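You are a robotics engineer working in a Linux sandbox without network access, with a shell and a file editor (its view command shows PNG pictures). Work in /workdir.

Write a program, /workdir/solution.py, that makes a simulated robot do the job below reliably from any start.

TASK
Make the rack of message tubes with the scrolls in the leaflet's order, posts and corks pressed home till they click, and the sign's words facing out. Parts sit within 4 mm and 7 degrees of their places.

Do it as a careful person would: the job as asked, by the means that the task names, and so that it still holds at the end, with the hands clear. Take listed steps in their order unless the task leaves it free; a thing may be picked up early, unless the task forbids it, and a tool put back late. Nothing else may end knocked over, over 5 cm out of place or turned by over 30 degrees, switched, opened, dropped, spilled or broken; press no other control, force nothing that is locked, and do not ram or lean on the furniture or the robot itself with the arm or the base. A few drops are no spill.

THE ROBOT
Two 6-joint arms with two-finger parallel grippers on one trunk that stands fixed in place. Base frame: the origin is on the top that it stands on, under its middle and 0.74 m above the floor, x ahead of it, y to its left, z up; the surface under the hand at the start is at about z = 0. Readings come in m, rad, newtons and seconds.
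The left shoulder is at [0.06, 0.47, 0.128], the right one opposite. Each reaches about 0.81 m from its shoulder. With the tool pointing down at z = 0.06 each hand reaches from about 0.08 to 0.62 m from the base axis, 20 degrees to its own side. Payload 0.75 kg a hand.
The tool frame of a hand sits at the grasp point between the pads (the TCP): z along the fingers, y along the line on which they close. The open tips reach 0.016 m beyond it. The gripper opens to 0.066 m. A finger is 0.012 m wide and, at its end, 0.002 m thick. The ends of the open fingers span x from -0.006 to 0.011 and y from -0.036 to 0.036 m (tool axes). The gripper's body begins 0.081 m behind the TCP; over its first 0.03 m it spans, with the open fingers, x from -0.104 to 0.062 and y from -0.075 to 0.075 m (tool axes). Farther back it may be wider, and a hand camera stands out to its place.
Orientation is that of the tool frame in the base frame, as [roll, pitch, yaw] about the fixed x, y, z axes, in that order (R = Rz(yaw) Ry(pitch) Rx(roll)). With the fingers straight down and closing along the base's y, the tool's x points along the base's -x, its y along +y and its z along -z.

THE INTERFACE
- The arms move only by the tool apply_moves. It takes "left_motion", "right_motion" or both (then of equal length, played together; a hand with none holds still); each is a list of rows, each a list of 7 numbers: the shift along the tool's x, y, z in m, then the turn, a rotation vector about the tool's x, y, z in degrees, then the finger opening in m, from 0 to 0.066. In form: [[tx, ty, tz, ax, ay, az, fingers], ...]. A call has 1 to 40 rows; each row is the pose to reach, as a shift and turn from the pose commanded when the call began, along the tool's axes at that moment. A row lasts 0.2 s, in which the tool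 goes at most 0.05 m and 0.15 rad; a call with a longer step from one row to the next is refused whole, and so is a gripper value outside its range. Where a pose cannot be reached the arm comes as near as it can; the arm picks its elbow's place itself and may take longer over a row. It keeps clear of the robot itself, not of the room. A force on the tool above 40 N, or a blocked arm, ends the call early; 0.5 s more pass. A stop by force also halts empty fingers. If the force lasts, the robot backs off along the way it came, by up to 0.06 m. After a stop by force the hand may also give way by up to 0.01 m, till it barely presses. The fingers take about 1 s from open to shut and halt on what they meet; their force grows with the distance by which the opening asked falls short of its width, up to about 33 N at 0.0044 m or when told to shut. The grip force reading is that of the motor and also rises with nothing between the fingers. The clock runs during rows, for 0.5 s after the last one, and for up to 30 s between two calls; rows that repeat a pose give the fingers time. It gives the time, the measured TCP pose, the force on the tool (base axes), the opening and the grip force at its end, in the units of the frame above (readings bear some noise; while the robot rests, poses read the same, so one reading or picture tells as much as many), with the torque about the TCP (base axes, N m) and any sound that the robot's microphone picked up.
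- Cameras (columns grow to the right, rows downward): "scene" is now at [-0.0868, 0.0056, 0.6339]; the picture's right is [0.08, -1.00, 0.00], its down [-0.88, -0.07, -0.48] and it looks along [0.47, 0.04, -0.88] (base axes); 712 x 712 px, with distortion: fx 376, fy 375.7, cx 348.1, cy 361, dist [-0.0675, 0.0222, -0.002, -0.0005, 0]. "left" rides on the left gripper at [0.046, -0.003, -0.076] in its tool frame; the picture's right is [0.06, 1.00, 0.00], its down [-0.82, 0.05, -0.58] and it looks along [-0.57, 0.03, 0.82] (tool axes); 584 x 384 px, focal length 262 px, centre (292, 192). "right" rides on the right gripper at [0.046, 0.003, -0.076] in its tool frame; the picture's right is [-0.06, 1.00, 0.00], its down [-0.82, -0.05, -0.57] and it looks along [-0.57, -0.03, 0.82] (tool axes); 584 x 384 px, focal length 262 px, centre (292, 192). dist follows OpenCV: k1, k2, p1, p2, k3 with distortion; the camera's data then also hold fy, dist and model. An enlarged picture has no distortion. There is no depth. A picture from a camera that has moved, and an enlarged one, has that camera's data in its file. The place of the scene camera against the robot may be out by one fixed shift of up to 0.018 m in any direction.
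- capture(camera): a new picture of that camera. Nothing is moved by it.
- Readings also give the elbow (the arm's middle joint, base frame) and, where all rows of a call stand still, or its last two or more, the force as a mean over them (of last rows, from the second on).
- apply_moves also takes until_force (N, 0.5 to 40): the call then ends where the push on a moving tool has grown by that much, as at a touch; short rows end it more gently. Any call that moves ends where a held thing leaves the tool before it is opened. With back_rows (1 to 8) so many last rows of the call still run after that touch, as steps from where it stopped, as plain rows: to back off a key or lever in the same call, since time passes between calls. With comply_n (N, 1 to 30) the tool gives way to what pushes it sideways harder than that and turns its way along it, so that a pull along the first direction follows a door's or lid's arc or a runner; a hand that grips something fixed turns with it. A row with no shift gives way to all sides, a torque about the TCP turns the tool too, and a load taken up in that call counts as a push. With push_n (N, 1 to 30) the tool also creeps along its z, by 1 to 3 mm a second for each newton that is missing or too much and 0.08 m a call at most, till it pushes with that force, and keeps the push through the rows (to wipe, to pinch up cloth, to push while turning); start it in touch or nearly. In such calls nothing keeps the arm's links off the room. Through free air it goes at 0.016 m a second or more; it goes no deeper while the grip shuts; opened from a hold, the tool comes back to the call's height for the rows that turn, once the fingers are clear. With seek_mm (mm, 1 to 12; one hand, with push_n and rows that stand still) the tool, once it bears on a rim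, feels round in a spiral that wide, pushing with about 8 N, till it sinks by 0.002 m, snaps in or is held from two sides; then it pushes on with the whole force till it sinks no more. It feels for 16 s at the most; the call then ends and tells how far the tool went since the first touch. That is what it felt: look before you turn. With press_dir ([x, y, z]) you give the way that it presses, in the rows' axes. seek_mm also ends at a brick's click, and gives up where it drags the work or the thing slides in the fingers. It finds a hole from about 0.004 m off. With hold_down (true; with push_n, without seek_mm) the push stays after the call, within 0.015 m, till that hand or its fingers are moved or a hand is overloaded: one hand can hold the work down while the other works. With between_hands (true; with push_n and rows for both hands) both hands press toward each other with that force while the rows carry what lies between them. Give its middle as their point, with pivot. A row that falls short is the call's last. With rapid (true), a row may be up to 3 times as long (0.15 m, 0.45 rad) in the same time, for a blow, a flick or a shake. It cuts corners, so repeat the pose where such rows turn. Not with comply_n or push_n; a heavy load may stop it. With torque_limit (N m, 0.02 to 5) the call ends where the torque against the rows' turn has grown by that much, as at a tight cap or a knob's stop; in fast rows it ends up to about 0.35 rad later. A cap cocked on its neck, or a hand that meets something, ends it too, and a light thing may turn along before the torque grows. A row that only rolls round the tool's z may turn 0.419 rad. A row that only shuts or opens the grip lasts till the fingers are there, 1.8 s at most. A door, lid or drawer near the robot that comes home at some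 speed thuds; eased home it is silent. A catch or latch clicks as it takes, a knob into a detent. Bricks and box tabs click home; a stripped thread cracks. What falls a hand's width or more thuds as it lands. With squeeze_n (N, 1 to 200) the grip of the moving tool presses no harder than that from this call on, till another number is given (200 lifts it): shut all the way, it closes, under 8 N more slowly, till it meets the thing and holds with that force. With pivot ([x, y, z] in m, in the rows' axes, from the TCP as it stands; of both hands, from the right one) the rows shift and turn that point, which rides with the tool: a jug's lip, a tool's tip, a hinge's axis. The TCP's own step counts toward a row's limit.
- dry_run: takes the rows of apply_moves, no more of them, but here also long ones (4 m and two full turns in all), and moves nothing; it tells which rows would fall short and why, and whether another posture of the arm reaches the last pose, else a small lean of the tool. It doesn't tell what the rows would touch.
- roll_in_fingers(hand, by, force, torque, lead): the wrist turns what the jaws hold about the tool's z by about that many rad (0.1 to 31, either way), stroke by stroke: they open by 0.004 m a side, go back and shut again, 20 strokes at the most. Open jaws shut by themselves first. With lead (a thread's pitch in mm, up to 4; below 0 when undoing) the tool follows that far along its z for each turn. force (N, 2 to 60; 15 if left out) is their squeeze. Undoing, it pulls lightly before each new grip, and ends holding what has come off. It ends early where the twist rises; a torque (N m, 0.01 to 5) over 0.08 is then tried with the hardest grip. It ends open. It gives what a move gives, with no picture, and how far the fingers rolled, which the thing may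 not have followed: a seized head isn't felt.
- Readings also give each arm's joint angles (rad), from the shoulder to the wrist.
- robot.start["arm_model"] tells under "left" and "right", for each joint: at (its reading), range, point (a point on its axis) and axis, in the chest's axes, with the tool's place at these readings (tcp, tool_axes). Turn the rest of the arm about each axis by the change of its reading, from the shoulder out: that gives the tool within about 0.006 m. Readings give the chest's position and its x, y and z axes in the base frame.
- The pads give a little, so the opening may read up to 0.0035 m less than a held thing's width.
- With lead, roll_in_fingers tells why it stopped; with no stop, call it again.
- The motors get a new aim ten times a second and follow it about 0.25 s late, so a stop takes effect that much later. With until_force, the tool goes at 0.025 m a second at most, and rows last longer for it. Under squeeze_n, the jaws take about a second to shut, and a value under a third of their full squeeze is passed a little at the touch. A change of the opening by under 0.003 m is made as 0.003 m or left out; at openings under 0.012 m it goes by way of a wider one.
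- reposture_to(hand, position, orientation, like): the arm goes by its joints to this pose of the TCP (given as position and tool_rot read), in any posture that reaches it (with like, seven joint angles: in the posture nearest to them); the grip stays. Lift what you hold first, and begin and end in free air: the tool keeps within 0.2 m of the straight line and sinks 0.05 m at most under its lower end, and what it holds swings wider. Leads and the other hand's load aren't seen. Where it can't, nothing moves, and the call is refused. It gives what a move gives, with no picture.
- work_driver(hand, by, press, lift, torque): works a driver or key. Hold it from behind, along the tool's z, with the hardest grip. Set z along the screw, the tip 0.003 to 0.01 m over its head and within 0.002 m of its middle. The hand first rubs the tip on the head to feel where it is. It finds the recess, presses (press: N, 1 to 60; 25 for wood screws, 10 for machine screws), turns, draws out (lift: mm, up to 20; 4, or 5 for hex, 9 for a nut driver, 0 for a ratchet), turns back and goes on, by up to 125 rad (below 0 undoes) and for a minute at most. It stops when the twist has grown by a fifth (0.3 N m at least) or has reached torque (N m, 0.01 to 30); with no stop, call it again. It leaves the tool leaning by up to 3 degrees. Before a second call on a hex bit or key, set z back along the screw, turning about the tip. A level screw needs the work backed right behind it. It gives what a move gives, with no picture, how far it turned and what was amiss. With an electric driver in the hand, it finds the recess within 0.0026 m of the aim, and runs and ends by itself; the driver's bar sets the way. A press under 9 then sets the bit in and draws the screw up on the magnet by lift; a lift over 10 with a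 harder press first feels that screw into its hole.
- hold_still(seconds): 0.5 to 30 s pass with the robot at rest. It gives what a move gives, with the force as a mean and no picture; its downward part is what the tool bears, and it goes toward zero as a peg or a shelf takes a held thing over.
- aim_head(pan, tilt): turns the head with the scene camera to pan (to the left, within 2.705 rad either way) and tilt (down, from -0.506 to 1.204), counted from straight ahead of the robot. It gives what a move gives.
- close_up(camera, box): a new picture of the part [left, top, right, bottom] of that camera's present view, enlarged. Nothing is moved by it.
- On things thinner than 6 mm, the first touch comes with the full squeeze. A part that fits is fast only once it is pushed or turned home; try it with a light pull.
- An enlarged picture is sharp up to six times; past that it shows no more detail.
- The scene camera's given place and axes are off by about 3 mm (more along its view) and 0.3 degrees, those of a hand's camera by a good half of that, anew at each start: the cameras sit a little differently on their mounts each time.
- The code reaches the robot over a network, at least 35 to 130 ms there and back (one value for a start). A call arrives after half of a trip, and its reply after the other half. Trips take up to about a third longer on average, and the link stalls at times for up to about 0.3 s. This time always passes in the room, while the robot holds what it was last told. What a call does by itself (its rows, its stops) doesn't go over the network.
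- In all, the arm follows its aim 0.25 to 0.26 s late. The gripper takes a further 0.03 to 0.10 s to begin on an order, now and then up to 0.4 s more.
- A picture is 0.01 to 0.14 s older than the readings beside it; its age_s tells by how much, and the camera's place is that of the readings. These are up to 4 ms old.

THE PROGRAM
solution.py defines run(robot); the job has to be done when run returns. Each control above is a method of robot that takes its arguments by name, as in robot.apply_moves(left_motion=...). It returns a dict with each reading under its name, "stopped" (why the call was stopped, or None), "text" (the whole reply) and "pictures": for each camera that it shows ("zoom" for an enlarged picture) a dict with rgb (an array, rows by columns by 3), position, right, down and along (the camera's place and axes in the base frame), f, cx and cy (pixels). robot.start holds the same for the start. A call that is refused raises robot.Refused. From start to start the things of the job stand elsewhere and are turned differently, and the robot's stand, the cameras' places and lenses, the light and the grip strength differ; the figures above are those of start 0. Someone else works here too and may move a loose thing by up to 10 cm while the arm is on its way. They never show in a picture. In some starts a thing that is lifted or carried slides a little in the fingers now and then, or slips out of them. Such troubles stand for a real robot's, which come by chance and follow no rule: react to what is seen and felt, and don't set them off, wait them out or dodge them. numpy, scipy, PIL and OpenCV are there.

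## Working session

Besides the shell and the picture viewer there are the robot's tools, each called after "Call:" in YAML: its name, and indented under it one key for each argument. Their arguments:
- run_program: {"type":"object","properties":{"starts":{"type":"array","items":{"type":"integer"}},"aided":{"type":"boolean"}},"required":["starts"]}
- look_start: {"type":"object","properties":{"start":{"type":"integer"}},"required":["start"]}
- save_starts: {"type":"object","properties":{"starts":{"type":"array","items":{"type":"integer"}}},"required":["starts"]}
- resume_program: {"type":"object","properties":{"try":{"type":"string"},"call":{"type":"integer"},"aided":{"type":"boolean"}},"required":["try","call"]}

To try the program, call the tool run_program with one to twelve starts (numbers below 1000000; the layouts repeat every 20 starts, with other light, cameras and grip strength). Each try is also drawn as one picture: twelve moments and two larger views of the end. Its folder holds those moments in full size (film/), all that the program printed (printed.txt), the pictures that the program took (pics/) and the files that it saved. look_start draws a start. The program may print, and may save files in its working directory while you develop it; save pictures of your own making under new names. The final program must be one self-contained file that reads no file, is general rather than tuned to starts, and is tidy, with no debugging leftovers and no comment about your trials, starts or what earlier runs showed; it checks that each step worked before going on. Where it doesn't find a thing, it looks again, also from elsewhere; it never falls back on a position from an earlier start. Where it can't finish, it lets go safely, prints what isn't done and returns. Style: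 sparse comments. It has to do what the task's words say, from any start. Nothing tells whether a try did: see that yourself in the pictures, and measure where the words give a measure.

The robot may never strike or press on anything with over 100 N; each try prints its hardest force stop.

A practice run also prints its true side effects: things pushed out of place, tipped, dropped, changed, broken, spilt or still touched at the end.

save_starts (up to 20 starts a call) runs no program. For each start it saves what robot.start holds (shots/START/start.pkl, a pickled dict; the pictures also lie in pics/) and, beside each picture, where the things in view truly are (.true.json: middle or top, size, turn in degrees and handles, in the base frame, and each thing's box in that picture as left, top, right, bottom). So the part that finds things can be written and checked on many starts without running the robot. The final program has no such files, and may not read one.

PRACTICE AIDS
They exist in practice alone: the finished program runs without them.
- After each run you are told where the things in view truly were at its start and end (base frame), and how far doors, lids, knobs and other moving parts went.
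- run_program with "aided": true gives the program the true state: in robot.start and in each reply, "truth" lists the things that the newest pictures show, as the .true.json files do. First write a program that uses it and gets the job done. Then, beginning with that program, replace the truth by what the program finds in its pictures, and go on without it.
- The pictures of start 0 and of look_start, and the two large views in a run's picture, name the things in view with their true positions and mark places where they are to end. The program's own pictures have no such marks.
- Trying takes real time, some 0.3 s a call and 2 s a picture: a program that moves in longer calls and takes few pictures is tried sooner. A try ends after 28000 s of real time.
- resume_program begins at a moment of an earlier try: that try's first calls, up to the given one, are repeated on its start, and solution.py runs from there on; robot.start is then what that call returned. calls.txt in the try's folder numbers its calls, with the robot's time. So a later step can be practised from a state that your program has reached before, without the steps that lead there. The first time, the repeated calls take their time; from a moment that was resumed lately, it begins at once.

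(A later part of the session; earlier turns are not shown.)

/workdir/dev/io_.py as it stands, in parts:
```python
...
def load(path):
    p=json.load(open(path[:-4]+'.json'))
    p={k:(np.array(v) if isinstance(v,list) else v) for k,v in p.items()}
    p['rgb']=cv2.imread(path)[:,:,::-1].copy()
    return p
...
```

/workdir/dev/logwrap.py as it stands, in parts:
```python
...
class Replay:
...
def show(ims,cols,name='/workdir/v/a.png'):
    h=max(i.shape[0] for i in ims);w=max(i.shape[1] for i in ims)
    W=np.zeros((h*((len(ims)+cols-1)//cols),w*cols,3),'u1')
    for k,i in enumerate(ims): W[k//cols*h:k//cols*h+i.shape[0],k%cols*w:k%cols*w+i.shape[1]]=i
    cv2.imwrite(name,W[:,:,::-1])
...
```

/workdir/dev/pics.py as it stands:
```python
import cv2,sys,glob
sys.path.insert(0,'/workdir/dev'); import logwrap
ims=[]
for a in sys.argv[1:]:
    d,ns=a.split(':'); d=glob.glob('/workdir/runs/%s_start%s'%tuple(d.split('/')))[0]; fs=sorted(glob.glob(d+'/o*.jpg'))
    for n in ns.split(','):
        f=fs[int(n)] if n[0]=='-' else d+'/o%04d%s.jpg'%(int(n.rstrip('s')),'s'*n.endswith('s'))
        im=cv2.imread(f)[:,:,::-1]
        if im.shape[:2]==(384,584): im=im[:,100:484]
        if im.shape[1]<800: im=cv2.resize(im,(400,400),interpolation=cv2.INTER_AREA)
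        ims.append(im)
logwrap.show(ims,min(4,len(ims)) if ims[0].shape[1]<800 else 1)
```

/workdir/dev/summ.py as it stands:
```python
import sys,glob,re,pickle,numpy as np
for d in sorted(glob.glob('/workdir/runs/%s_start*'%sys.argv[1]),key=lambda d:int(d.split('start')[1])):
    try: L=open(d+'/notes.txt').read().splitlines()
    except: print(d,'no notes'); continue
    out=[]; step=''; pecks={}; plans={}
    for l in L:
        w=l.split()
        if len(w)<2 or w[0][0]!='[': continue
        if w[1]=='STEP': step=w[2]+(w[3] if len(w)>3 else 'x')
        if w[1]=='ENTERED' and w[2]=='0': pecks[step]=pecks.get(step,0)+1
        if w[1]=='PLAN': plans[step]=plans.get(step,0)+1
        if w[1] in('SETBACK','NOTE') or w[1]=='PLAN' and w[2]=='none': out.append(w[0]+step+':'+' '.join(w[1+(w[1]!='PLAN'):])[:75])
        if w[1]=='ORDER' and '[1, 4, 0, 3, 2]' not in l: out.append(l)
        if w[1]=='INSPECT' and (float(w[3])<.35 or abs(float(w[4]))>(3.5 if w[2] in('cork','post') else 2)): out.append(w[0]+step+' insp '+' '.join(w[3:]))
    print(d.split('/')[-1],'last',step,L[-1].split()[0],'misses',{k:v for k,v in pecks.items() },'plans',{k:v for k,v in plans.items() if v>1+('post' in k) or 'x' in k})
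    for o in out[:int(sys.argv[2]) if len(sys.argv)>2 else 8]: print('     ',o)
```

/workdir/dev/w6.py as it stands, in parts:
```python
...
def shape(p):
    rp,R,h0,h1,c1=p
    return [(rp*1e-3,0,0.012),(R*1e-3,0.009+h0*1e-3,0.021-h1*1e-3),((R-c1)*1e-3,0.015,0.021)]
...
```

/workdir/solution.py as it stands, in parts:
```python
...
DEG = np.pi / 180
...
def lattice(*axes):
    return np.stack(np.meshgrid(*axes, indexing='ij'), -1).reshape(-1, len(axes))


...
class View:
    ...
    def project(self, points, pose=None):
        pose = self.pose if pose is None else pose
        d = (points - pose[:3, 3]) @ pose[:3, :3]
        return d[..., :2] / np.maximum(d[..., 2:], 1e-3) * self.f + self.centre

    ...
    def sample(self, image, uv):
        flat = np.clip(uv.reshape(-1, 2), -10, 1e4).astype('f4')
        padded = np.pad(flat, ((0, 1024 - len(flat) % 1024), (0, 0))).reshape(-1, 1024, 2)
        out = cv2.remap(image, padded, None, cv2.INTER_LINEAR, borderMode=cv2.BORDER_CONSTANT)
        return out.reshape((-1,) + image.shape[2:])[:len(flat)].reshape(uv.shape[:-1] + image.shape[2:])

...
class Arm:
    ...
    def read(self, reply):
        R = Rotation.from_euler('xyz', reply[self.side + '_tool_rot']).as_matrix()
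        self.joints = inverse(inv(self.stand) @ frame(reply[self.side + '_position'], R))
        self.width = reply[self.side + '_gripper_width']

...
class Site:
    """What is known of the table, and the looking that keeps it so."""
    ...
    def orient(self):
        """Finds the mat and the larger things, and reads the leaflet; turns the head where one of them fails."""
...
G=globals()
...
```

Call:
run_program:
  starts: [13,14,15,16,17,18]
  aided: true

```text
start 13: the program ran to its end; ended at 848 s after 617 calls; force stops 0; side effects: none; picture: runs/022_start13/film.png
truly, at the start (base frame, m): rack top plate middle [0.27, -0.035, 0.021], turned -90.0 degrees; message tube middle [0.512, 0.26, 0.053], turned -117.0 degrees; pink message scroll middle [0.437, -0.342, 0.046], turned -90.0 degrees; message tube middle [0.387, 0.346, 0.053], turned 104.0 degrees; yellow message scroll middle [0.437, -0.201, 0.046], turned -90.0 degrees; message tube middle [0.334, 0.316, 0.053], turned 161.0 degrees; green message scroll middle [0.437, -0.389, 0.046], turned -90.0 degrees; message tube middle [0.498, 0.09, 0.053], turned 21.0 degrees; blue message scroll middle [0.437, -0.248, 0.046], turned -90.0 degrees; message tube middle [0.395, 0.147, 0.053], turned -18.0 degrees; purple message scroll middle [0.437, -0.295, 0.046], turned -90.0 degrees; rack sign middle [0.27, -0.275, 0.025], turned -90.0 degrees; rack post middle [0.31, 0.176, 0.019], turned 72.0 degrees; rack post middle [0.168, -0.063, 0.009], turned 44.0 degrees; cork stopper middle [0.479, 0.36, 0.021], turned 80.0 degrees; cork stopper middle [0.508, 0.211, 0.021], turned 152.0 degrees
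truly, at the end (base frame, m): rack top plate middle [0.39, -0.034, 0.069], turned -91.0 degrees; message tube middle [0.39, 0.046, 0.063], turned -171.0 degrees; pink message scroll middle [0.39, 0.048, 0.057], turned -49.0 degrees; message tube middle [0.39, -0.034, 0.063], turned 63.0 degrees; yellow message scroll middle [0.39, 0.007, 0.057], turned -39.0 degrees; message tube middle [0.39, -0.074, 0.063], turned 131.0 degrees; green message scroll middle [0.388, -0.035, 0.057], turned -37.0 degrees; message tube middle [0.389, -0.114, 0.063], turned 9.0 degrees; blue message scroll middle [0.388, -0.072, 0.057], turned -68.0 degrees; message tube middle [0.389, 0.007, 0.063], turned -39.0 degrees; purple message scroll middle [0.389, -0.113, 0.057], turned -73.0 degrees; rack sign middle [0.354, -0.034, 0.035], turned -91.0 degrees; rack post middle [0.39, 0.076, 0.051], turned -114.0 degrees; rack post middle [0.388, -0.144, 0.051], turned 166.0 degrees; cork stopper middle [0.389, -0.114, 0.107], turned -20.0 degrees; cork stopper middle [0.389, 0.007, 0.107], turned 132.0 degrees

start 14: the program ran to its end; ended at 1106 s after 757 calls; force stops 0; side effects: none; picture: runs/022_start14/film.png
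truly, at the start (base frame, m): rack top plate middle [0.27, -0.035, 0.021], turned -90.0 degrees; message tube middle [0.363, 0.263, 0.053], turned 83.0 degrees; pink message scroll middle [0.437, -0.342, 0.046], turned -90.0 degrees; message tube middle [0.336, 0.201, 0.053], turned -121.0 degrees; yellow message scroll middle [0.437, -0.201, 0.046], turned -90.0 degrees; message tube middle [0.497, 0.24, 0.053], turned 37.0 degrees; green message scroll middle [0.437, -0.389, 0.046], turned -90.0 degrees; message tube middle [0.505, 0.147, 0.053], turned 39.0 degrees; blue message scroll middle [0.437, -0.248, 0.046], turned -90.0 degrees; message tube middle [0.501, -0.078, 0.053], turned 175.0 degrees; purple message scroll middle [0.437, -0.295, 0.046], turned -90.0 degrees; rack sign middle [0.27, -0.275, 0.025], turned -90.0 degrees; rack post middle [0.24, 0.133, 0.019], turned 116.0 degrees; rack post middle [0.178, 0.061, 0.009], turned 167.0 degrees; cork stopper middle [0.503, 0.358, 0.021], turned -151.0 degrees; cork stopper middle [0.39, 0.348, 0.021], turned -84.0 degrees
truly, at the end (base frame, m): rack top plate middle [0.389, -0.033, 0.069], turned -90.0 degrees; message tube middle [0.389, -0.033, 0.063], turned 52.0 degrees; pink message scroll middle [0.389, 0.049, 0.057], turned -35.0 degrees; message tube middle [0.388, 0.007, 0.063], turned -139.0 degrees; yellow message scroll middle [0.388, 0.007, 0.057], turned -35.0 degrees; message tube middle [0.389, -0.073, 0.063], turned 7.0 degrees; green message scroll middle [0.389, -0.033, 0.057], turned -67.0 degrees; message tube middle [0.389, 0.046, 0.063], turned 12.0 degrees; blue message scroll middle [0.391, -0.073, 0.057], turned -63.0 degrees; message tube middle [0.388, -0.112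, 0.063], turned -174.0 degrees; purple message scroll middle [0.39, -0.11, 0.057], turned -77.0 degrees; rack sign middle [0.27, -0.275, 0.025], turned -90.0 degrees; rack post middle [0.388, 0.077, 0.051], turned -98.0 degrees; rack post middle [0.389, -0.143, 0.051], turned 66.0 degrees; cork stopper middle [0.389, 0.046, 0.107], turned 170.0 degrees; cork stopper middle [0.388, 0.007, 0.107], turned -136.0 degrees
setback: the post is not where it was
setback: the cork can't be gripped as it is needed
setback: the cork can't be gripped as it is needed
setback: the cork can't be gripped as it is needed
setback: the cork can't be gripped as it is needed
setback: the cork can't be gripped as it is needed
not done: too many setbacks

start 15: the program ran to its end; ended at 786 s after 493 calls; force stops 0; side effects: none; picture: runs/022_start15/film.png
truly, at the start (base frame, m): rack top plate middle [0.27, -0.035, 0.021], turned -90.0 degrees; message tube middle [0.491, 0.279, 0.053], turned 70.0 degrees; pink message scroll middle [0.437, -0.342, 0.046], turned -90.0 degrees; message tube middle [0.333, 0.416, 0.012], turned 0.0 degrees; yellow message scroll middle [0.437, -0.201, 0.046], turned -90.0 degrees; message tube middle [0.505, 0.419, 0.012], turned 178.0 degrees; green message scroll middle [0.437, -0.389, 0.046], turned -90.0 degrees; message tube middle [0.506, 0.08, 0.053], turned 3.0 degrees; blue message scroll middle [0.437, -0.248, 0.046], turned -90.0 degrees; message tube middle [0.346, 0.153, 0.053], turned 57.0 degrees; purple message scroll middle [0.437, -0.295, 0.046], turned -90.0 degrees; rack sign middle [0.27, -0.275, 0.025], turned -90.0 degrees; rack post middle [0.185, 0.257, 0.013], turned -137.0 degrees;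 rack post middle [0.206, 0.191, 0.019], turned 131.0 degrees; cork stopper middle [0.318, 0.27, 0.021], turned 149.0 degrees; cork stopper middle [0.51, 0.202, 0.021], turned 34.0 degrees
truly, at the end (base frame, m): rack top plate middle [0.387, -0.037, 0.069], turned -91.0 degrees; message tube middle [0.387, -0.078, 0.063], turned 30.0 degrees; pink message scroll middle [0.437, -0.342, 0.046], turned -90.0 degrees; message tube middle [0.388, 0.002, 0.063], turned -174.0 degrees; yellow message scroll middle [0.437, -0.201, 0.046], turned -90.0 degrees; message tube middle [0.506, 0.419, 0.012], turned 178.0 degrees; green message scroll middle [0.437, -0.389, 0.046], turned -90.0 degrees; message tube middle [0.388, -0.117, 0.063], turned -18.0 degrees; blue message scroll middle [0.437, -0.248, 0.046], turned -90.0 degrees; message tube middle [0.388, -0.038, 0.063], turned 36.0 degrees; purple message scroll middle [0.437, -0.295, 0.046], turned -90.0 degrees; rack sign middle [0.27, -0.275, 0.025], turned -90.0 degrees; rack post middle [0.387, -0.147, 0.051], turned -176.0 degrees; rack post middle [0.388, 0.073, 0.051], turned -94.0 degrees; cork stopper middle [0.318, 0.27, 0.021], turned 149.0 degrees; cork stopper middle [0.51, 0.202, 0.021], turned 34.0 degrees
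setback: the fingers met something above the tube
setback: the fingers met something above the tube
setback: the fingers met something above the tube
setback: the fingers met something above the tube
setback: the fingers met something above the tube
setback: the fingers met something above the tube
not done: too many setbacks

start 16: the program ran to its end; ended at 866 s after 612 calls; force stops 0; side effects: none; picture: runs/022_start16/film.png
truly, at the start (base frame, m): rack top plate middle [0.27, -0.035, 0.021], turned -90.0 degrees; message tube middle [0.399, 0.246, 0.053], turned -113.0 degrees; pink message scroll middle [0.437, -0.342, 0.046], turned -90.0 degrees; message tube middle [0.338, 0.271, 0.053], turned 38.0 degrees; yellow message scroll middle [0.437, -0.201, 0.046], turned -90.0 degrees; message tube middle [0.398, 0.427, 0.012], turned 163.0 degrees; green message scroll middle [0.437, -0.389, 0.046], turned -90.0 degrees; message tube middle [0.494, 0.092, 0.053], turned -140.0 degrees; blue message scroll middle [0.437, -0.248, 0.046], turned -90.0 degrees; message tube middle [0.437, 0.125, 0.056], turned -90.0 degrees; purple message scroll middle [0.437, -0.295, 0.046], turned -90.0 degrees; rack sign middle [0.27, -0.275, 0.025], turned -90.0 degrees; rack post middle [0.302, 0.136, 0.019], turned -46.0 degrees; rack post middle [0.168, 0.178, 0.009], turned 179.0 degrees; cork stopper middle [0.478, 0.375, 0.011], turned -115.0 degrees; cork stopper middle [0.371, 0.195, 0.021], turned 17.0 degrees
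truly, at the end (base frame, m): rack top plate middle [0.39, -0.037, 0.069], turned -90.0 degrees; message tube middle [0.39, 0.003, 0.063], turned -143.0 degrees; pink message scroll middle [0.391, 0.043, 0.057], turned -37.0 degrees; message tube middle [0.389, -0.037, 0.063], turned 9.0 degrees; yellow message scroll middle [0.392, 0.001, 0.057], turned -48.0 degrees; message tube middle [0.39, 0.043, 0.063], turned -30.0 degrees; green message scroll middle [0.39, -0.038, 0.057], turned -60.0 degrees; message tube middle [0.39, -0.076, 0.063], turned -163.0 degrees; blue message scroll middle [0.39, -0.077, 0.057], turned -64.0 degrees; message tube middle [0.39, -0.116, 0.063], turned -99.0 degrees; purple message scroll middle [0.39, -0.118, 0.057], turned -46.0 degrees; rack sign middle [0.356, -0.035, 0.035], turned -90.0 degrees; rack post middle [0.389, -0.146, 0.051], turned -129.0 degrees; rack post middle [0.39, 0.074, 0.051], turned -93.0 degrees; cork stopper middle [0.39, 0.003, 0.107], turned -95.0 degrees; cork stopper middle [0.39, 0.043, 0.107], turned -24.0 degrees

start 17: the program ran to its end; ended at 1088 s after 718 calls; force stops 5, the hardest at 40 N; side effects: none; picture: runs/022_start17/film.png
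truly, at the start (base frame, m): rack top plate middle [0.27, 0.015, 0.021], turned -90.0 degrees; message tube middle [0.527, 0.468, 0.012], turned 176.0 degrees; pink message scroll middle [0.437, -0.292, 0.046], turned -90.0 degrees; message tube middle [0.434, 0.468, 0.012], turned 0.0 degrees; yellow message scroll middle [0.437, -0.151, 0.046], turned -90.0 degrees; message tube middle [0.344, 0.413, 0.053], turned -117.0 degrees; green message scroll middle [0.437, -0.339, 0.046], turned -90.0 degrees; message tube middle [0.399, 0.225, 0.053], turned -113.0 degrees; blue message scroll middle [0.437, -0.198, 0.046], turned -90.0 degrees; message tube middle [0.487, 0.146, 0.053], turned -147.0 degrees; purple message scroll middle [0.437, -0.245, 0.046], turned -90.0 degrees; rack sign middle [0.27, -0.225, 0.025], turned -90.0 degrees; rack post middle [0.187, 0.097, 0.013], turned 118.0 degrees; rack post middle [0.212, 0.297, 0.019], turned 161.0 degrees; cork stopper middle [0.385, 0.303, 0.021], turned 20.0 degrees; cork stopper middle [0.52, 0.294, 0.021], turned 70.0 degrees
truly, at the end (base frame, m): rack top plate middle [0.387, 0.016, 0.069], turned -90.0 degrees; message tube middle [0.388, 0.095, 0.063], turned -7.0 degrees; pink message scroll middle [0.257, 0.014, 0.016], turned -85.0 degrees; message tube middle [0.386, 0.055, 0.063], turned -175.0 degrees; yellow message scroll middle [0.437, -0.151, 0.046], turned -90.0 degrees; message tube middle [0.387, 0.016, 0.063], turned -168.0 degrees; green message scroll middle [0.437, -0.339, 0.046], turned -90.0 degrees; message tube middle [0.386, -0.024, 0.063], turned -134.0 degrees; blue message scroll middle [0.437, -0.198, 0.046], turned -90.0 degrees; message tube middle [0.386, -0.065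, 0.063], turned -166.0 degrees; purple message scroll middle [0.437, -0.245, 0.046], turned -90.0 degrees; rack sign middle [0.27, -0.225, 0.025], turned -90.0 degrees; rack post middle [0.386, -0.094, 0.051], turned -152.0 degrees; rack post middle [0.388, 0.126, 0.051], turned -16.0 degrees; cork stopper middle [0.385, 0.303, 0.021], turned 20.0 degrees; cork stopper middle [0.52, 0.294, 0.021], turned 70.0 degrees
setback: the fingers met something above the tube
setback: the fingers met something above the tube
setback: the fingers met something above the tube
setback: the fingers met something above the tube
setback: the fingers met something above the tube
setback: stopped in row 6 (right hand): the force on the tool passed its limit at 40 N (the readings are from after the stop); the commanded pose is now the measured one
setback: stopped in row 7 (right hand): the force on the tool passed its limit at 40 N (the readings are from after the stop); the commanded pose is now the measured one
setback: stopped in row 6 (right hand): the force on the tool passed its limit at 40 N (the readings are from after the stop); the commanded pose is now the measured one
setback: stopped in row 8 (right hand): the force on the tool passed its limit at 40 N (the readings are from after the stop); the commanded pose is now the measured one
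setback: stopped in row 7 (right hand): the force on the tool passed its limit at 40 N (the readings are from after the stop); the commanded pose is now the measured one
not done: too many setbacks

start 18: the program ran to its end; ended at 534 s after 317 calls; force stops 0; side effects: none; picture: runs/022_start18/film.png
truly, at the start (base frame, m): rack top plate middle [0.22, 0.015, 0.021], turned -90.0 degrees; message tube middle [0.434, 0.363, 0.053], turned 150.0 degrees; pink message scroll middle [0.387, -0.292, 0.046], turned -90.0 degrees; message tube middle [0.29, 0.307, 0.053], turned 58.0 degrees; yellow message scroll middle [0.387, -0.151, 0.046], turned -90.0 degrees; message tube middle [0.352, 0.27, 0.053], turned 57.0 degrees; green message scroll middle [0.387, -0.339, 0.046], turned -90.0 degrees; message tube middle [0.305, 0.182, 0.053], turned 116.0 degrees; blue message scroll middle [0.387, -0.198, 0.046], turned -90.0 degrees; message tube middle [0.428, 0.216, 0.053], turned 106.0 degrees; purple message scroll middle [0.387, -0.245, 0.046], turned -90.0 degrees; rack sign middle [0.22, -0.225, 0.025], turned -90.0 degrees; rack post middle [0.146, 0.307, 0.016], turned 143.0 degrees; rack post middle [0.167, 0.052, 0.019], turned -165.0 degrees; cork stopper middle [0.379, 0.425, 0.011], turned 48.0 degrees; cork stopper middle [0.269, 0.251, 0.021], turned -124.0 degrees
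truly, at the end (base frame, m): rack top plate middle [0.22, 0.015, 0.021], turned -90.0 degrees; message tube middle [0.434, 0.363, 0.053], turned 150.0 degrees; pink message scroll middle [0.387, -0.292, 0.046], turned -90.0 degrees; message tube middle [0.29, 0.307, 0.053], turned 58.0 degrees; yellow message scroll middle [0.387, -0.151, 0.046], turned -90.0 degrees; message tube middle [0.352, 0.27, 0.053], turned 57.0 degrees; green message scroll middle [0.387, -0.339, 0.046], turned -90.0 degrees; message tube middle [0.304, 0.183, 0.053], turned 116.0 degrees; blue message scroll middle [0.387, -0.198, 0.046], turned -90.0 degrees; message tube middle [0.428, 0.216, 0.053], turned 106.0 degrees; purple message scroll middle [0.387, -0.245, 0.046], turned -90.0 degrees; rack sign middle [0.22, -0.225, 0.025], turned -90.0 degrees; rack post middle [0.197, 0.193, 0.019], turned 85.0 degrees; rack post middle [0.167, 0.052, 0.019], turned -165.0 degrees; cork stopper middle [0.379, 0.425, 0.011], turned 48.0 degrees; cork stopper middle [0.269, 0.251, 0.021], turned -124.0 degrees
setback: the post didn't go over its stud
setback: no room for the left hand with the post
setback: the post can't be gripped as it is needed
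setback: the post can't be gripped as it is needed
setback: the post can't be gripped as it is needed
not done: too many setbacks
```

```bash
cd /workdir && export OMP_NUM_THREADS=1 OPENBLAS_NUM_THREADS=1 && python3 dev/summ.py 022 12 | cut -c1-200; grep -E 'SURVEY|PLAN|SETBACK|STEP' runs/022_start14/notes.txt | cut -c1-200 | tail -22 | head -12
```

```text
022_start13 last 20sign [613] misses {} plans {'19cork': 2}
022_start14 last 19cork [753] misses {'9tube': 1} plans {'2post': 5, '19cork': 15}
      [87]2post:the post is not where it was
      [128]2post:the post lies otherwise than it seemed
      [615]19cork:PLAN none cork
      [615]19cork:PLAN none cork
      [615]19cork:PLAN none cork
      [615]19cork:the cork can't be gripped as it is needed
      [644]19cork:PLAN none cork
      [644]19cork:PLAN none cork
      [644]19cork:PLAN none cork
      [644]19cork:the cork can't be gripped as it is needed
      [682]19cork:PLAN none cork
      [682]19cork:PLAN none cork
022_start15 last 9tube [489] misses {} plans {'1post': 4, '8tube': 2, '9tube': 5}
      [45]1post:the post lies otherwise than it seemed
      [50]1post:the post lies otherwise than it seemed
      [245]8tube:the fingers met something above the tube
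      [320]9tube:the fingers met something above the tube
      [356]9tube:the fingers met something above the tube
      [401]9tube:the fingers met something above the tube
      [446]9tube:the fingers met something above the tube
      [489]9tube:the fingers met something above the tube
022_start16 last 20sign [608] misses {} plans {'1post': 3, '2post': 3}
      [45]1post:the post lies otherwise than it seemed
      [92]2post:the post lies otherwise than it seemed
022_start17 last 10scroll [716] misses {} plans {'2post': 3, '8tube': 2, '9tube': 6, '10scroll': 5}
      [249]8tube:the fingers met something above the tube
      [321]9tube:the fingers met something above the tube
      [357]9tube:the fingers met something above the tube
      [402]9tube:the fingers met something above the tube
      [447]9tube:the fingers met something above the tube
      [538]10scroll:stopped in row 6 (right hand): the force on the tool passed its limit at 40
      [581]10scroll:stopped in row 7 (right hand): the force on the tool passed its limit at 40
      [624]10scroll:stopped in row 6 (right hand): the force on the tool passed its limit at 40
      [661]10scroll:stopped in row 8 (right hand): the force on the tool passed its limit at 40
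      [704]10scroll:stopped in row 7 (right hand): the force on the tool passed its limit at 40
022_start18 last 1post [315] misses {'1post': 12} plans {'1post': 12}
      [116]1post:the post didn't go over its stud
      [191]1post:no room for the left hand with the post
      [224]1post:PLAN none post
      [224]1post:PLAN none post
      [224]1post:PLAN none post
      [224]1post:the post can't be gripped as it is needed
      [263]1post:PLAN none post
      [263]1post:PLAN none post
      [263]1post:PLAN none post
      [263]1post:the post can't be gripped as it is needed
      [302]1post:PLAN none post
      [302]1post:PLAN none post
[615] PLAN none cork
[615] SETBACK the cork can't be gripped as it is needed
[644] SURVEY c[  98 -446   11]:1.14
[644] PLAN none cork
[644] PLAN none cork
[644] PLAN none cork
[644] SETBACK the cork can't be gripped as it is needed
[682] SURVEY c[  99 -445   11]:1.14
[682] PLAN none cork
[682] PLAN none cork
[682] PLAN none cork
[682] SETBACK the cork can't be gripped as it is needed
```

```bash
cd /workdir && cat dev/st.py; grep -n "STEP 9" runs/022_start15/notes.txt; sed -n '/STEP 9/,$p' runs/022_start15/notes.txt | cut -c1-170 | head -24; grep -m1 -B7 -A1 "met something" runs/022_start15/notes.txt | cut -c1-170
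```

```text
import sys,re
run,a,b=sys.argv[1],int(sys.argv[2]),int(sys.argv[3]); skip=sys.argv[4] if len(sys.argv)>4 else 'XXX'
for l in open('/workdir/runs/%s_start%s/notes.txt'%tuple(run.split('/'))):
    m=re.match(r'\[(\d+)\]',l)
    if m and a<=int(m.group(1))<=b and not re.search(skip,l): print(re.sub(r' +',' ',l.rstrip())[:150].replace('[ ','['))
246:[314] STEP 9 tube 0.08
[314] STEP 9 tube 0.08
[314] PLAN tube cost 3.22 left from [141.3 454.5  11.3] up 0.0 pitch 52 goal cpu 1.2
[318]   fit tube r7 [-1.8  0.1 -0.9 -1.8  0.1 -0.4] 0.619 unlocated
[318]   fit tube r7 [-1.7  2.4 -0.7 -0.7  0.  -0.3] 0.513 unlocated
[318] ENDS tube up -0.0 0.183 0.288 
[320]   sink 0 [  4.2  -0.6  10.    0.6 -16.2   7.1] push 8.1 snap
[320] SETBACK the fingers met something above the tube
[320] RECOVER
[349]   fit base r5 [ 0.  -0.1  0.   1.8 -0.1 -0.8] 0.687 
[349]   fit tube block r5 [-0.3 -0.2  0.3 -0.6 -1.5  0.2] 0.89 
[349]   fit scroll block r5 [-0.3 -0.1  0.2 -0.  -0.5  0. ] 0.881 
[349]   fit sign r5 [ 0.  -0.  -0.1  1.1  0.4  2.2] 0.897 
[349]   fit tube r5 [ 2.6  0.5  0.4  0.4 -0.  -1.5] 0.566 
[349]   fit cork r5 [ 0.2 -0.2 -0.   0.6 -1.1  0. ] 0.774 
[349]   fit cork r5 [-0.1  0.   0.  -0.2 -1.1 -0. ] 0.798 
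[349]   fit cork r5 [ 0.1 -0.1 -0.  -1.  -0.7 -0. ] 0.822 
[349]   fit cork r5 [-0.1 -0.1  0.1  0.7 -0.7  0. ] 0.769 
[349]   fit cork r5 [-0.2 -0.2  0.1  0.2 -1.   0. ] 0.75 
[349] SURVEY t[142 455  11]:0.91 c[145 237  20]:1.34 c[ 137 -213   20]:1.32 c[   6 -379   20]:1.31 c[-47 305  20]:1.30 c[ 29 215  20]:1.18
[349] PLAN tube cost 3.26 left from [142.1 455.1  10.8] up -0.0 pitch 52 goal cpu 1.1
[354]   fit tube r7 [-2.7 -1.  -0.5 -1.9  0.1  0.4] 0.629 unlocated
[354]   fit tube r7 [-2.6  1.1 -0.4 -1.8  0.1  0.1] 0.541 unlocated
[354] ENDS tube up -0.0 0.288 0.377 
[356]   sink 0 [  3.1   0.3  11.9   4.9 -13.4  12.7] push 12.7 snap
[239] INSPECT tube 1 -0.19
[239] STEP 8 tube 0.04
[239] PLAN tube cost 3.17 left from [140.4 453.8  12.7] up -0.0 pitch 52 goal cpu 1.3
[243]   fit tube r7 [ -0.8   0.6  -3.6 -34.    1.5   0.7] 0.702 unlocated
[243]   fit tube r7 [ -0.7   2.6  -3.7 -40.2   1.8  -0. ] 0.596 unlocated
[243] ENDS tube up -0.0 0.0765 0.183 
[245]   sink 0 [  6.2   0.3  16.4   3.9 -17.1  18.9] push 14.9 snap
[245] SETBACK the fingers met something above the tube
[245] RECOVER
```

```bash
cd /workdir && export OMP_NUM_THREADS=1; python3 dev/pics.py 022/15:243,318,354 022/17:247 && python3 - <<'E'
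import cv2,numpy as np
a=cv2.imread('/workdir/v/a.png'); b=cv2.imread('/workdir/runs/022_start15/o0349s.jpg'); c=cv2.imread('/workdir/runs/022_start14/o0644s.jpg')
print(b.shape,c.shape)
W=np.zeros((900,1600,3),'u1'); W[:400,:a.shape[1]]=a[:400]; W[400:,:800]=b[:500,:800]; W[400:,800:]=c[:500,-800:]
cv2.imwrite('/workdir/v/a.png',W)
E
```

```text
(716, 1815, 3) (720, 1817, 3)
```

View /workdir/v/a.png

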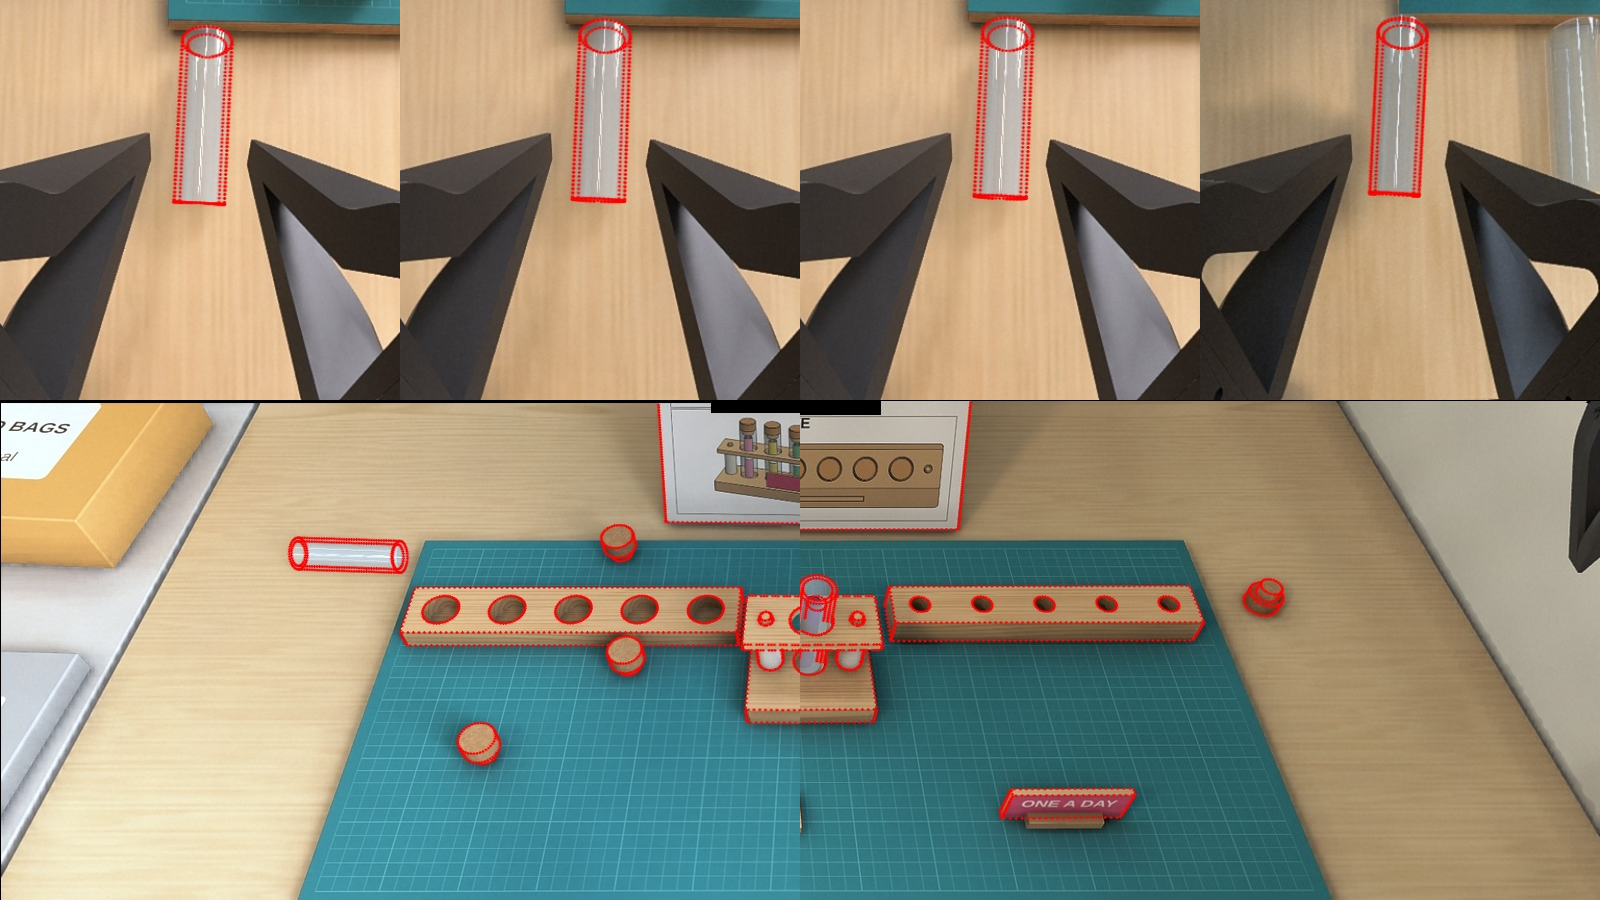

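```bash
cd /workdir && export OMP_NUM_THREADS=1; ls runs/022_start15/film; python3 - <<'E'
import cv2,numpy as np,glob
ims=[cv2.imread(f) for f in ['/workdir/runs/022_start15/pics/000_scene.png',sorted(glob.glob('/workdir/runs/022_start15/film/*'))[7]]]
print([i.shape for i in ims])
ims=[cv2.resize(i,(int(i.shape[1]*712/i.shape[0]),712)) for i in ims]
cv2.imwrite('/workdir/v/a.png',np.hstack(ims))
E
```

```text
00_0s.png
01_25s.png
02_71s.png
03_98s.png
04_142s.png
05_180s.png
06_255s.png
07_316s.png
08_438s.png
09_547s.png
10_718s.png
11_786s.png
[(712, 712, 3), (400, 640, 3)]
```

View /workdir/v/a.png

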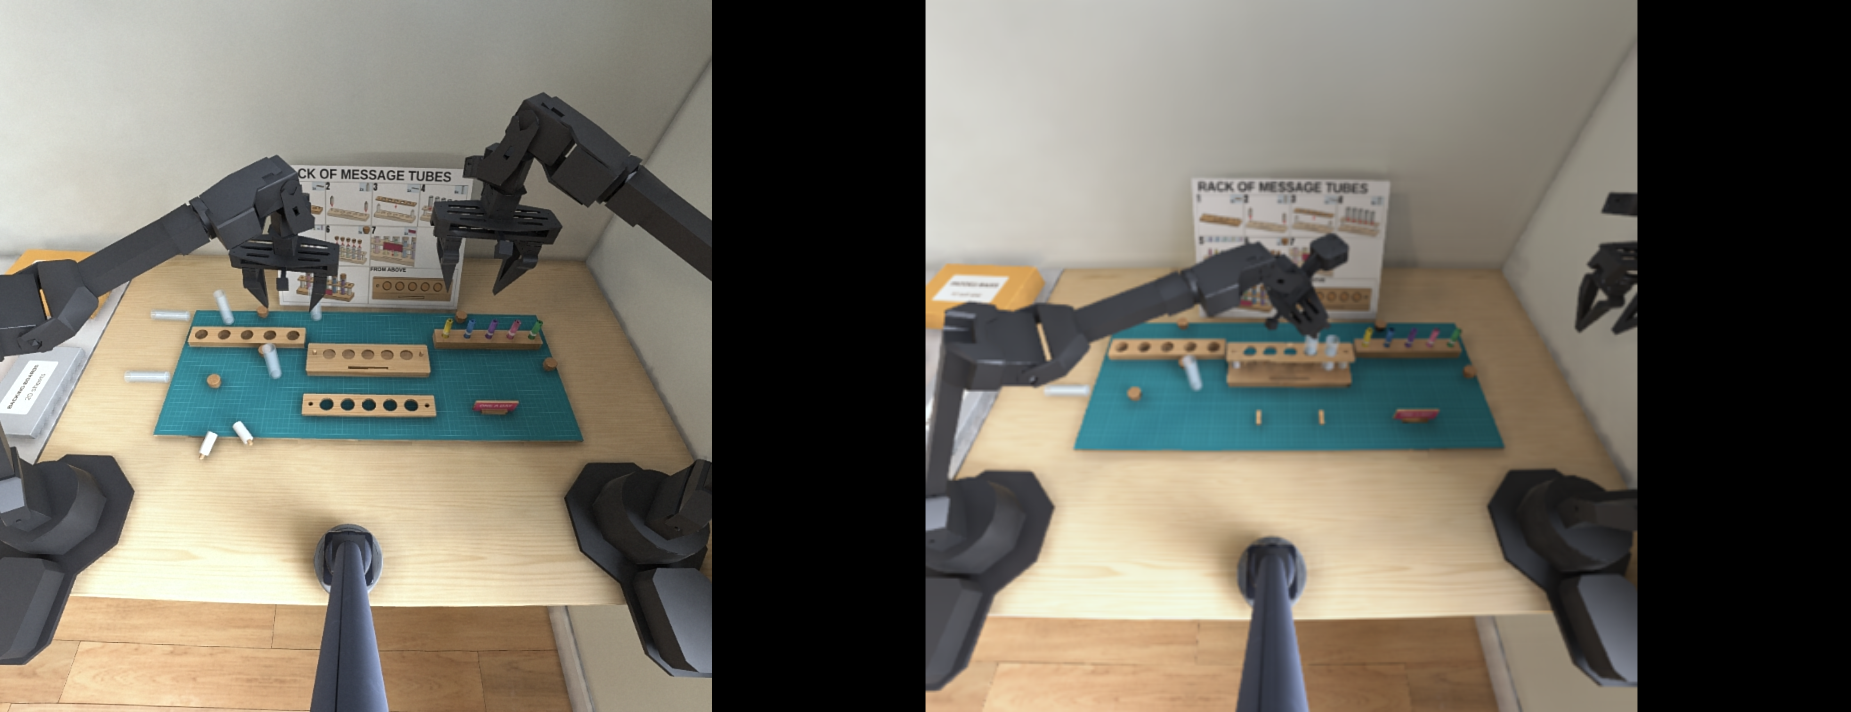

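```bash
cd /workdir && export OMP_NUM_THREADS=1; python3 - <<'E'
import pickle,numpy as np
np.set_printoptions(precision=3,suppress=True,linewidth=200)
for d,cs in (('022_start15',(316,319,320)),('022_start17',(248,249))):
    L=pickle.load(open('runs/%s/log.pkl'%d,'rb'))
    for c in cs:
        n,k,r=L[c]; print(d,c,n,len(k.get('left_motion',[])),np.array(k['left_motion'][-1]) if 'left_motion' in k else '',r['stopped'])
        print('  ',*[np.array(r[x]) for x in ('left_position','left_tool_rot','left_ft_force','left_wrist_torque','left_joint angles','left_elbow')])
print(r['text'][:600])
E
cat runs/022_start15/calls.txt | sed -n '325,345p' | cut -c1-150
```

```text
022_start15 316 apply_moves 8 [-0.068  0.004  0.075 -0.594  0.002 -1.942  0.035] None
   [0.514 0.464 0.067] [-3.102 -0.714 -1.569] [4.5 0.  5.5] [-0.1   0.28 -0.26] [-0.274  0.511  0.     1.553  0.723  1.332  1.042] [0.252 0.524 0.36 ]
022_start15 319 apply_moves 2 [-0.008  0.002  0.008 -0.064 -0.121 -0.027  0.035] None
   [0.514 0.465 0.055] [-3.1   -0.712 -1.564] [3.7 2.2 4.9] [-0.16  0.28 -0.27] [-0.274  0.527  0.     1.571  0.728  1.3    1.023] [0.255 0.525 0.357]
022_start15 320 apply_moves 5 [-0.02   0.     0.022  0.175 -0.141 -0.306  0.035] None
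   [0.517 0.465 0.035] [-3.084 -0.707 -1.562] [ 4.7  0.2 15.6] [1.91 0.27 0.24] [-0.274  0.562  0.     1.585  0.744  1.248  0.988] [0.263 0.527 0.35 ]
022_start17 248 apply_moves 2 [-0.004 -0.002  0.006  0.107  2.629  0.414  0.035] None
   [0.524 0.508 0.04 ] [ 3.128 -0.665 -1.655] [-18.2  -7.4   0.2] [ 0.33 -0.24  0.17] [-0.325  0.668  0.     1.347  0.6    1.464  0.988] [0.28  0.544 0.327]
022_start17 249 apply_moves 5 [-0.02   0.002  0.029 -0.415 -0.149 -0.052  0.035] None
   [0.531 0.51  0.027] [-3.128 -0.644 -1.653] [-1.9  1.1 20. ] [2.82 0.02 0.5 ] [-0.323  0.688  0.     1.353  0.6    1.408  0.976] [0.284 0.545 0.322]
t: 372.8
left_position: [0.5306, 0.5103, 0.027]
left_tool_rot: [-3.128, -0.644, -1.653]
left_ft_force: [-1.9, 1.1, 20.0]
left_wrist_torque: [2.82, 0.02, 0.5]
left_gripper_width: 0.0354
left_gripper_force: 0.1
left_joint angles: [-0.323, 0.688, 0.0, 1.353, 0.6, 1.408, 0.976]
left_elbow: [0.2842, 0.5451, 0.3219]
right_position: [0.2492, -0.4502, 0.2967]
right_tool_rot: [3.14, -0.009, 3.14]
right_ft_force: [1.1, -0.2, 0.3]
right_wrist_torque: [0.03, -0.02, -0.01]
right_gripper_width: 0.0284
right_gripper_force: 0.0
right_joint angles: [0.101, -0.52, 0.0, 1.826, 0.003, 1.847, 0.105]
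right_elbow: [
325 504.9 s close_up
326 505.2 s close_up
327 505.4 s close_up
328 508.0 s apply_moves
329 508.8 s apply_moves
330 509.0 s capture
331 511.0 s apply_moves
332 511.9 s apply_moves
333 512.0 s capture
334 515.4 s apply_moves
335 516.3 s apply_moves
336 516.4 s capture
337 522.0 s apply_moves
338 522.9 s apply_moves
339 523.0 s capture
340 527.1 s apply_moves
341 529.3 s apply_moves
342 530.1 s apply_moves
343 530.3 s capture
344 533.7 s apply_moves
345 534.6 s apply_moves
```

```bash
cd /workdir && export OMP_NUM_THREADS=1; cat > dev/y3.py <<'E'
import sys; sys.path.insert(0,'/workdir/dev')
exec(open('/workdir/solution.py').read())
G['picture']=lambda *a,**k:None
ims=[]
for d in ['021_start12','022_start14','022_start18']:
    ROBOT=logwrap.Replay('/workdir/runs/'+d); site=Site(ROBOT); site.orient(); v=site.scene
    xs,ys=np.arange(.4,-.35,-.002),np.arange(.8,-.8,-.002)
    im=v.sample(v.rgb.astype('f4'),v.project(lattice(xs,ys,[0]))).reshape(len(xs),len(ys),3).astype('u1').copy()
    for y in (.55,.6,.65,-.55,-.6,-.65): im[::6,int(round((.8-y)/.002))]=(255,0,0)
    for x in (.3,.2): im[int(round((.4-x)/.002)),::6]=(255,0,0)
    ims.append(im); print(d,site.origin[:3,3]*1e3,np.arctan2(site.origin[1,0],site.origin[0,0])/DEG)
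logwrap.show(ims,2)
E
python3 dev/y3.py
```

```text
021_start12 [-363.2   -6.     0. ] -0.06007117934403312
022_start14 [-369.7   20.4   -0. ] -0.02365641154359979
022_start18 [-330.5  -13.2    0. ] -0.1240069125966549
```

View /workdir/v/a.png

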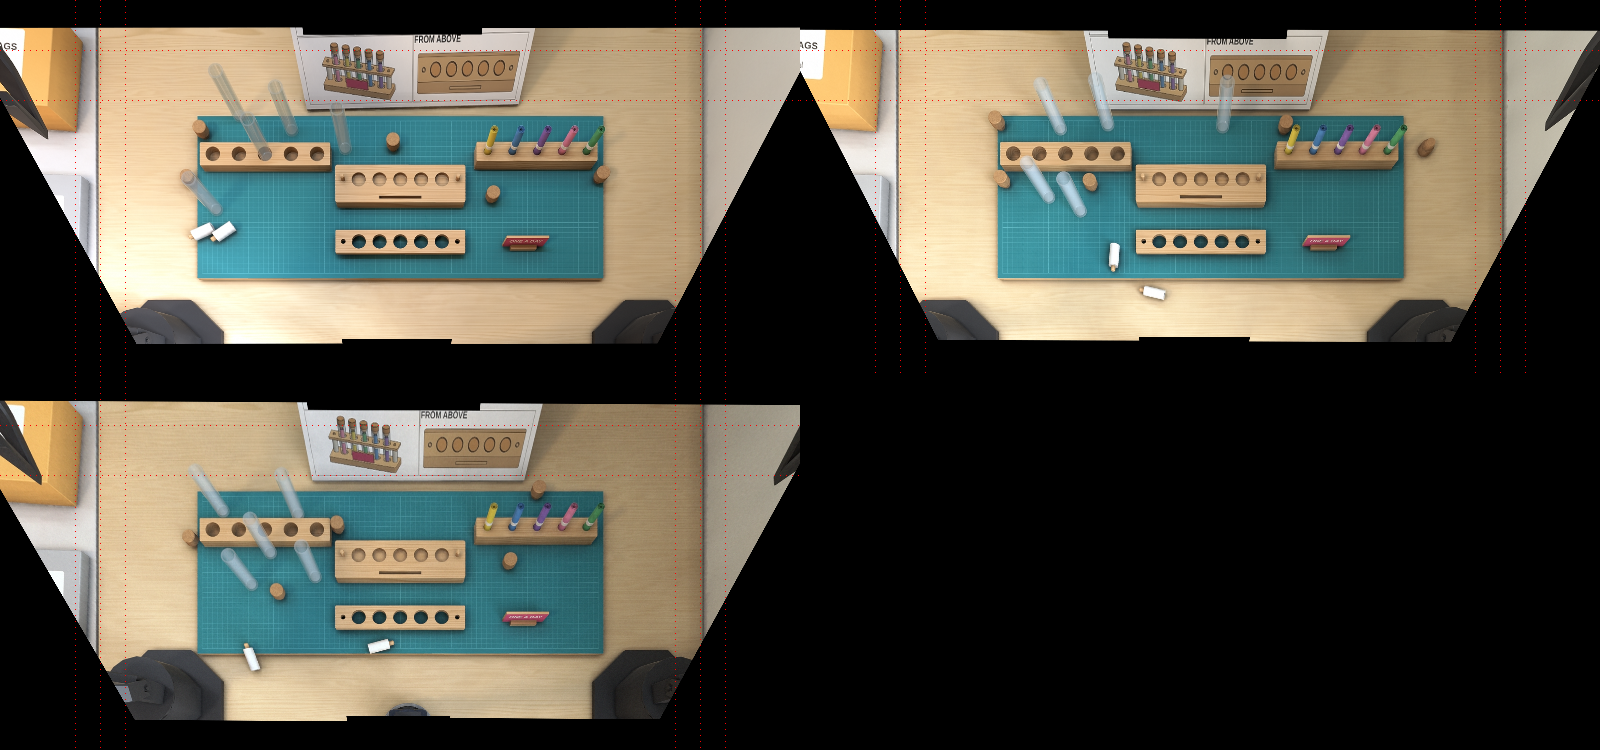

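```bash
cd /workdir && python3 dev/st.py 022/17 516 584 'fit (base|tube block|scroll block|sign|cork)' | cut -c1-140;  python3 - <<'E'
import pickle,numpy as np
np.set_printoptions(precision=3,suppress=True,linewidth=200)
L=pickle.load(open('runs/022_start17/log.pkl','rb'))
for c in list(range(534,541))+[580,581]:
    n,k,r=L[c]; print(c,n,len(k.get('right_motion',[])),np.array(k['right_motion'][-1]) if 'right_motion' in k else '',(r['stopped'] or '')[:20],r.get('heard'))
    print('  ',*[np.array(r[x]) for x in ('right_position','right_tool_rot','right_ft_force','right_wrist_torque','right_elbow','right_gripper_width')])
E
```

```text
[516] ENTER tube left tilt 41
[517] peck [1.6 -0.2 1.1 -3.7 -2.2 5.2] push 0.3
[518] sink 1 [1.4 -0.3 -1. -0.4 0.1 4.6] push -1.5 snap
[518] ENTERED 1
[519] sink 1 [0. -0. 5.9 -2.2 -0.3 0.4] push 2.9 snap
[519] LETGO tube [1.4 -0.4 -0.1]
[521] grip 35 34.7
[524] fit tube r8 [0.6 -0.4 -0.2 -0.3 0.9 -0. ] 0.528
[524] INSPECT tube 1 -0.204
[524] STEP 10 scroll 0.08
[524] PLAN scroll cost 1.58 right from [71.7 -306.8 46.6] up 1.0 pitch 32 goal cpu 0.2
[528] fit scroll r7 [-0.6 -0.6 0.5 3.9 -9.4 0. ] 0.769
[531] sink 1 [-0.2 0.5 0.4 -2.9 3.4 2.4] push -1.5 snap
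[532] grip 0 11.9
[537] fit scroll r4 [1.2 0.8 -1.5 6.9 3.3 -0. ] 0.814
[537] fit scroll r12 [0.3 0.3 -0.4 -7.6 6.4 0.1] 0.831
[537] fit tube r4 [0.6 -0.4 -0.2 1.5 3.1 -0. ] 0.53
[537] ENTER scroll right tilt 31
[538] SETBACK stopped in row 6 (right hand): the force on the tool passed its limit at 40 N (the readings are from after the stop); the comm
[538] RECOVER
[576] SURVEY c[20 288 20]:1.37 c[155 279 20]:1.35 c[107 51 20]:1.33 c[142 -46 20]:1.32 c[112 -231 21]:1.19
[576] PLAN scroll cost 1.26 right from [25. -239.3 164.9] up 0.7 pitch 31 goal cpu 0.1
[580] fit scroll r4 [0. -0.3 -0.2 -2.6 1.2 0. ] 0.799
[580] fit scroll r12 [0. 0. -0. -1.1 0.7 0. ] 0.799
[580] fit tube r4 [0.5 -0.4 -0.1 1.7 1.8 -0. ] 0.526
[580] ENTER scroll right tilt 31
[581] SETBACK stopped in row 7 (right hand): the force on the tool passed its limit at 40 N (the readings are from after the stop); the comm
[581] RECOVER
534 apply_moves 12 [ -0.074   0.373   0.051 -21.872   1.581 -34.116   0.   ]  None
   [0.388 0.08  0.211] [ 3.105  0.55  -2.107] [-16.7 -27.7 -11.8] [ 0.23 -0.22 -0.11] [ 0.188 -0.261  0.311] 0.0119
535 apply_moves 3 [ 0.005  0.002  0.013 -0.078  1.576 -0.449  0.   ]  None
   [0.387 0.084 0.198] [ 3.108  0.522 -2.098] [-14.5 -23.8  -9.1] [0.17 0.01 0.  ] [ 0.191 -0.255  0.301] 0.0119
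536 capture 0   NoneTraceback (most recent call last):
  File "<stdin>", line 6, in <module>
KeyError: 'right_position'
```

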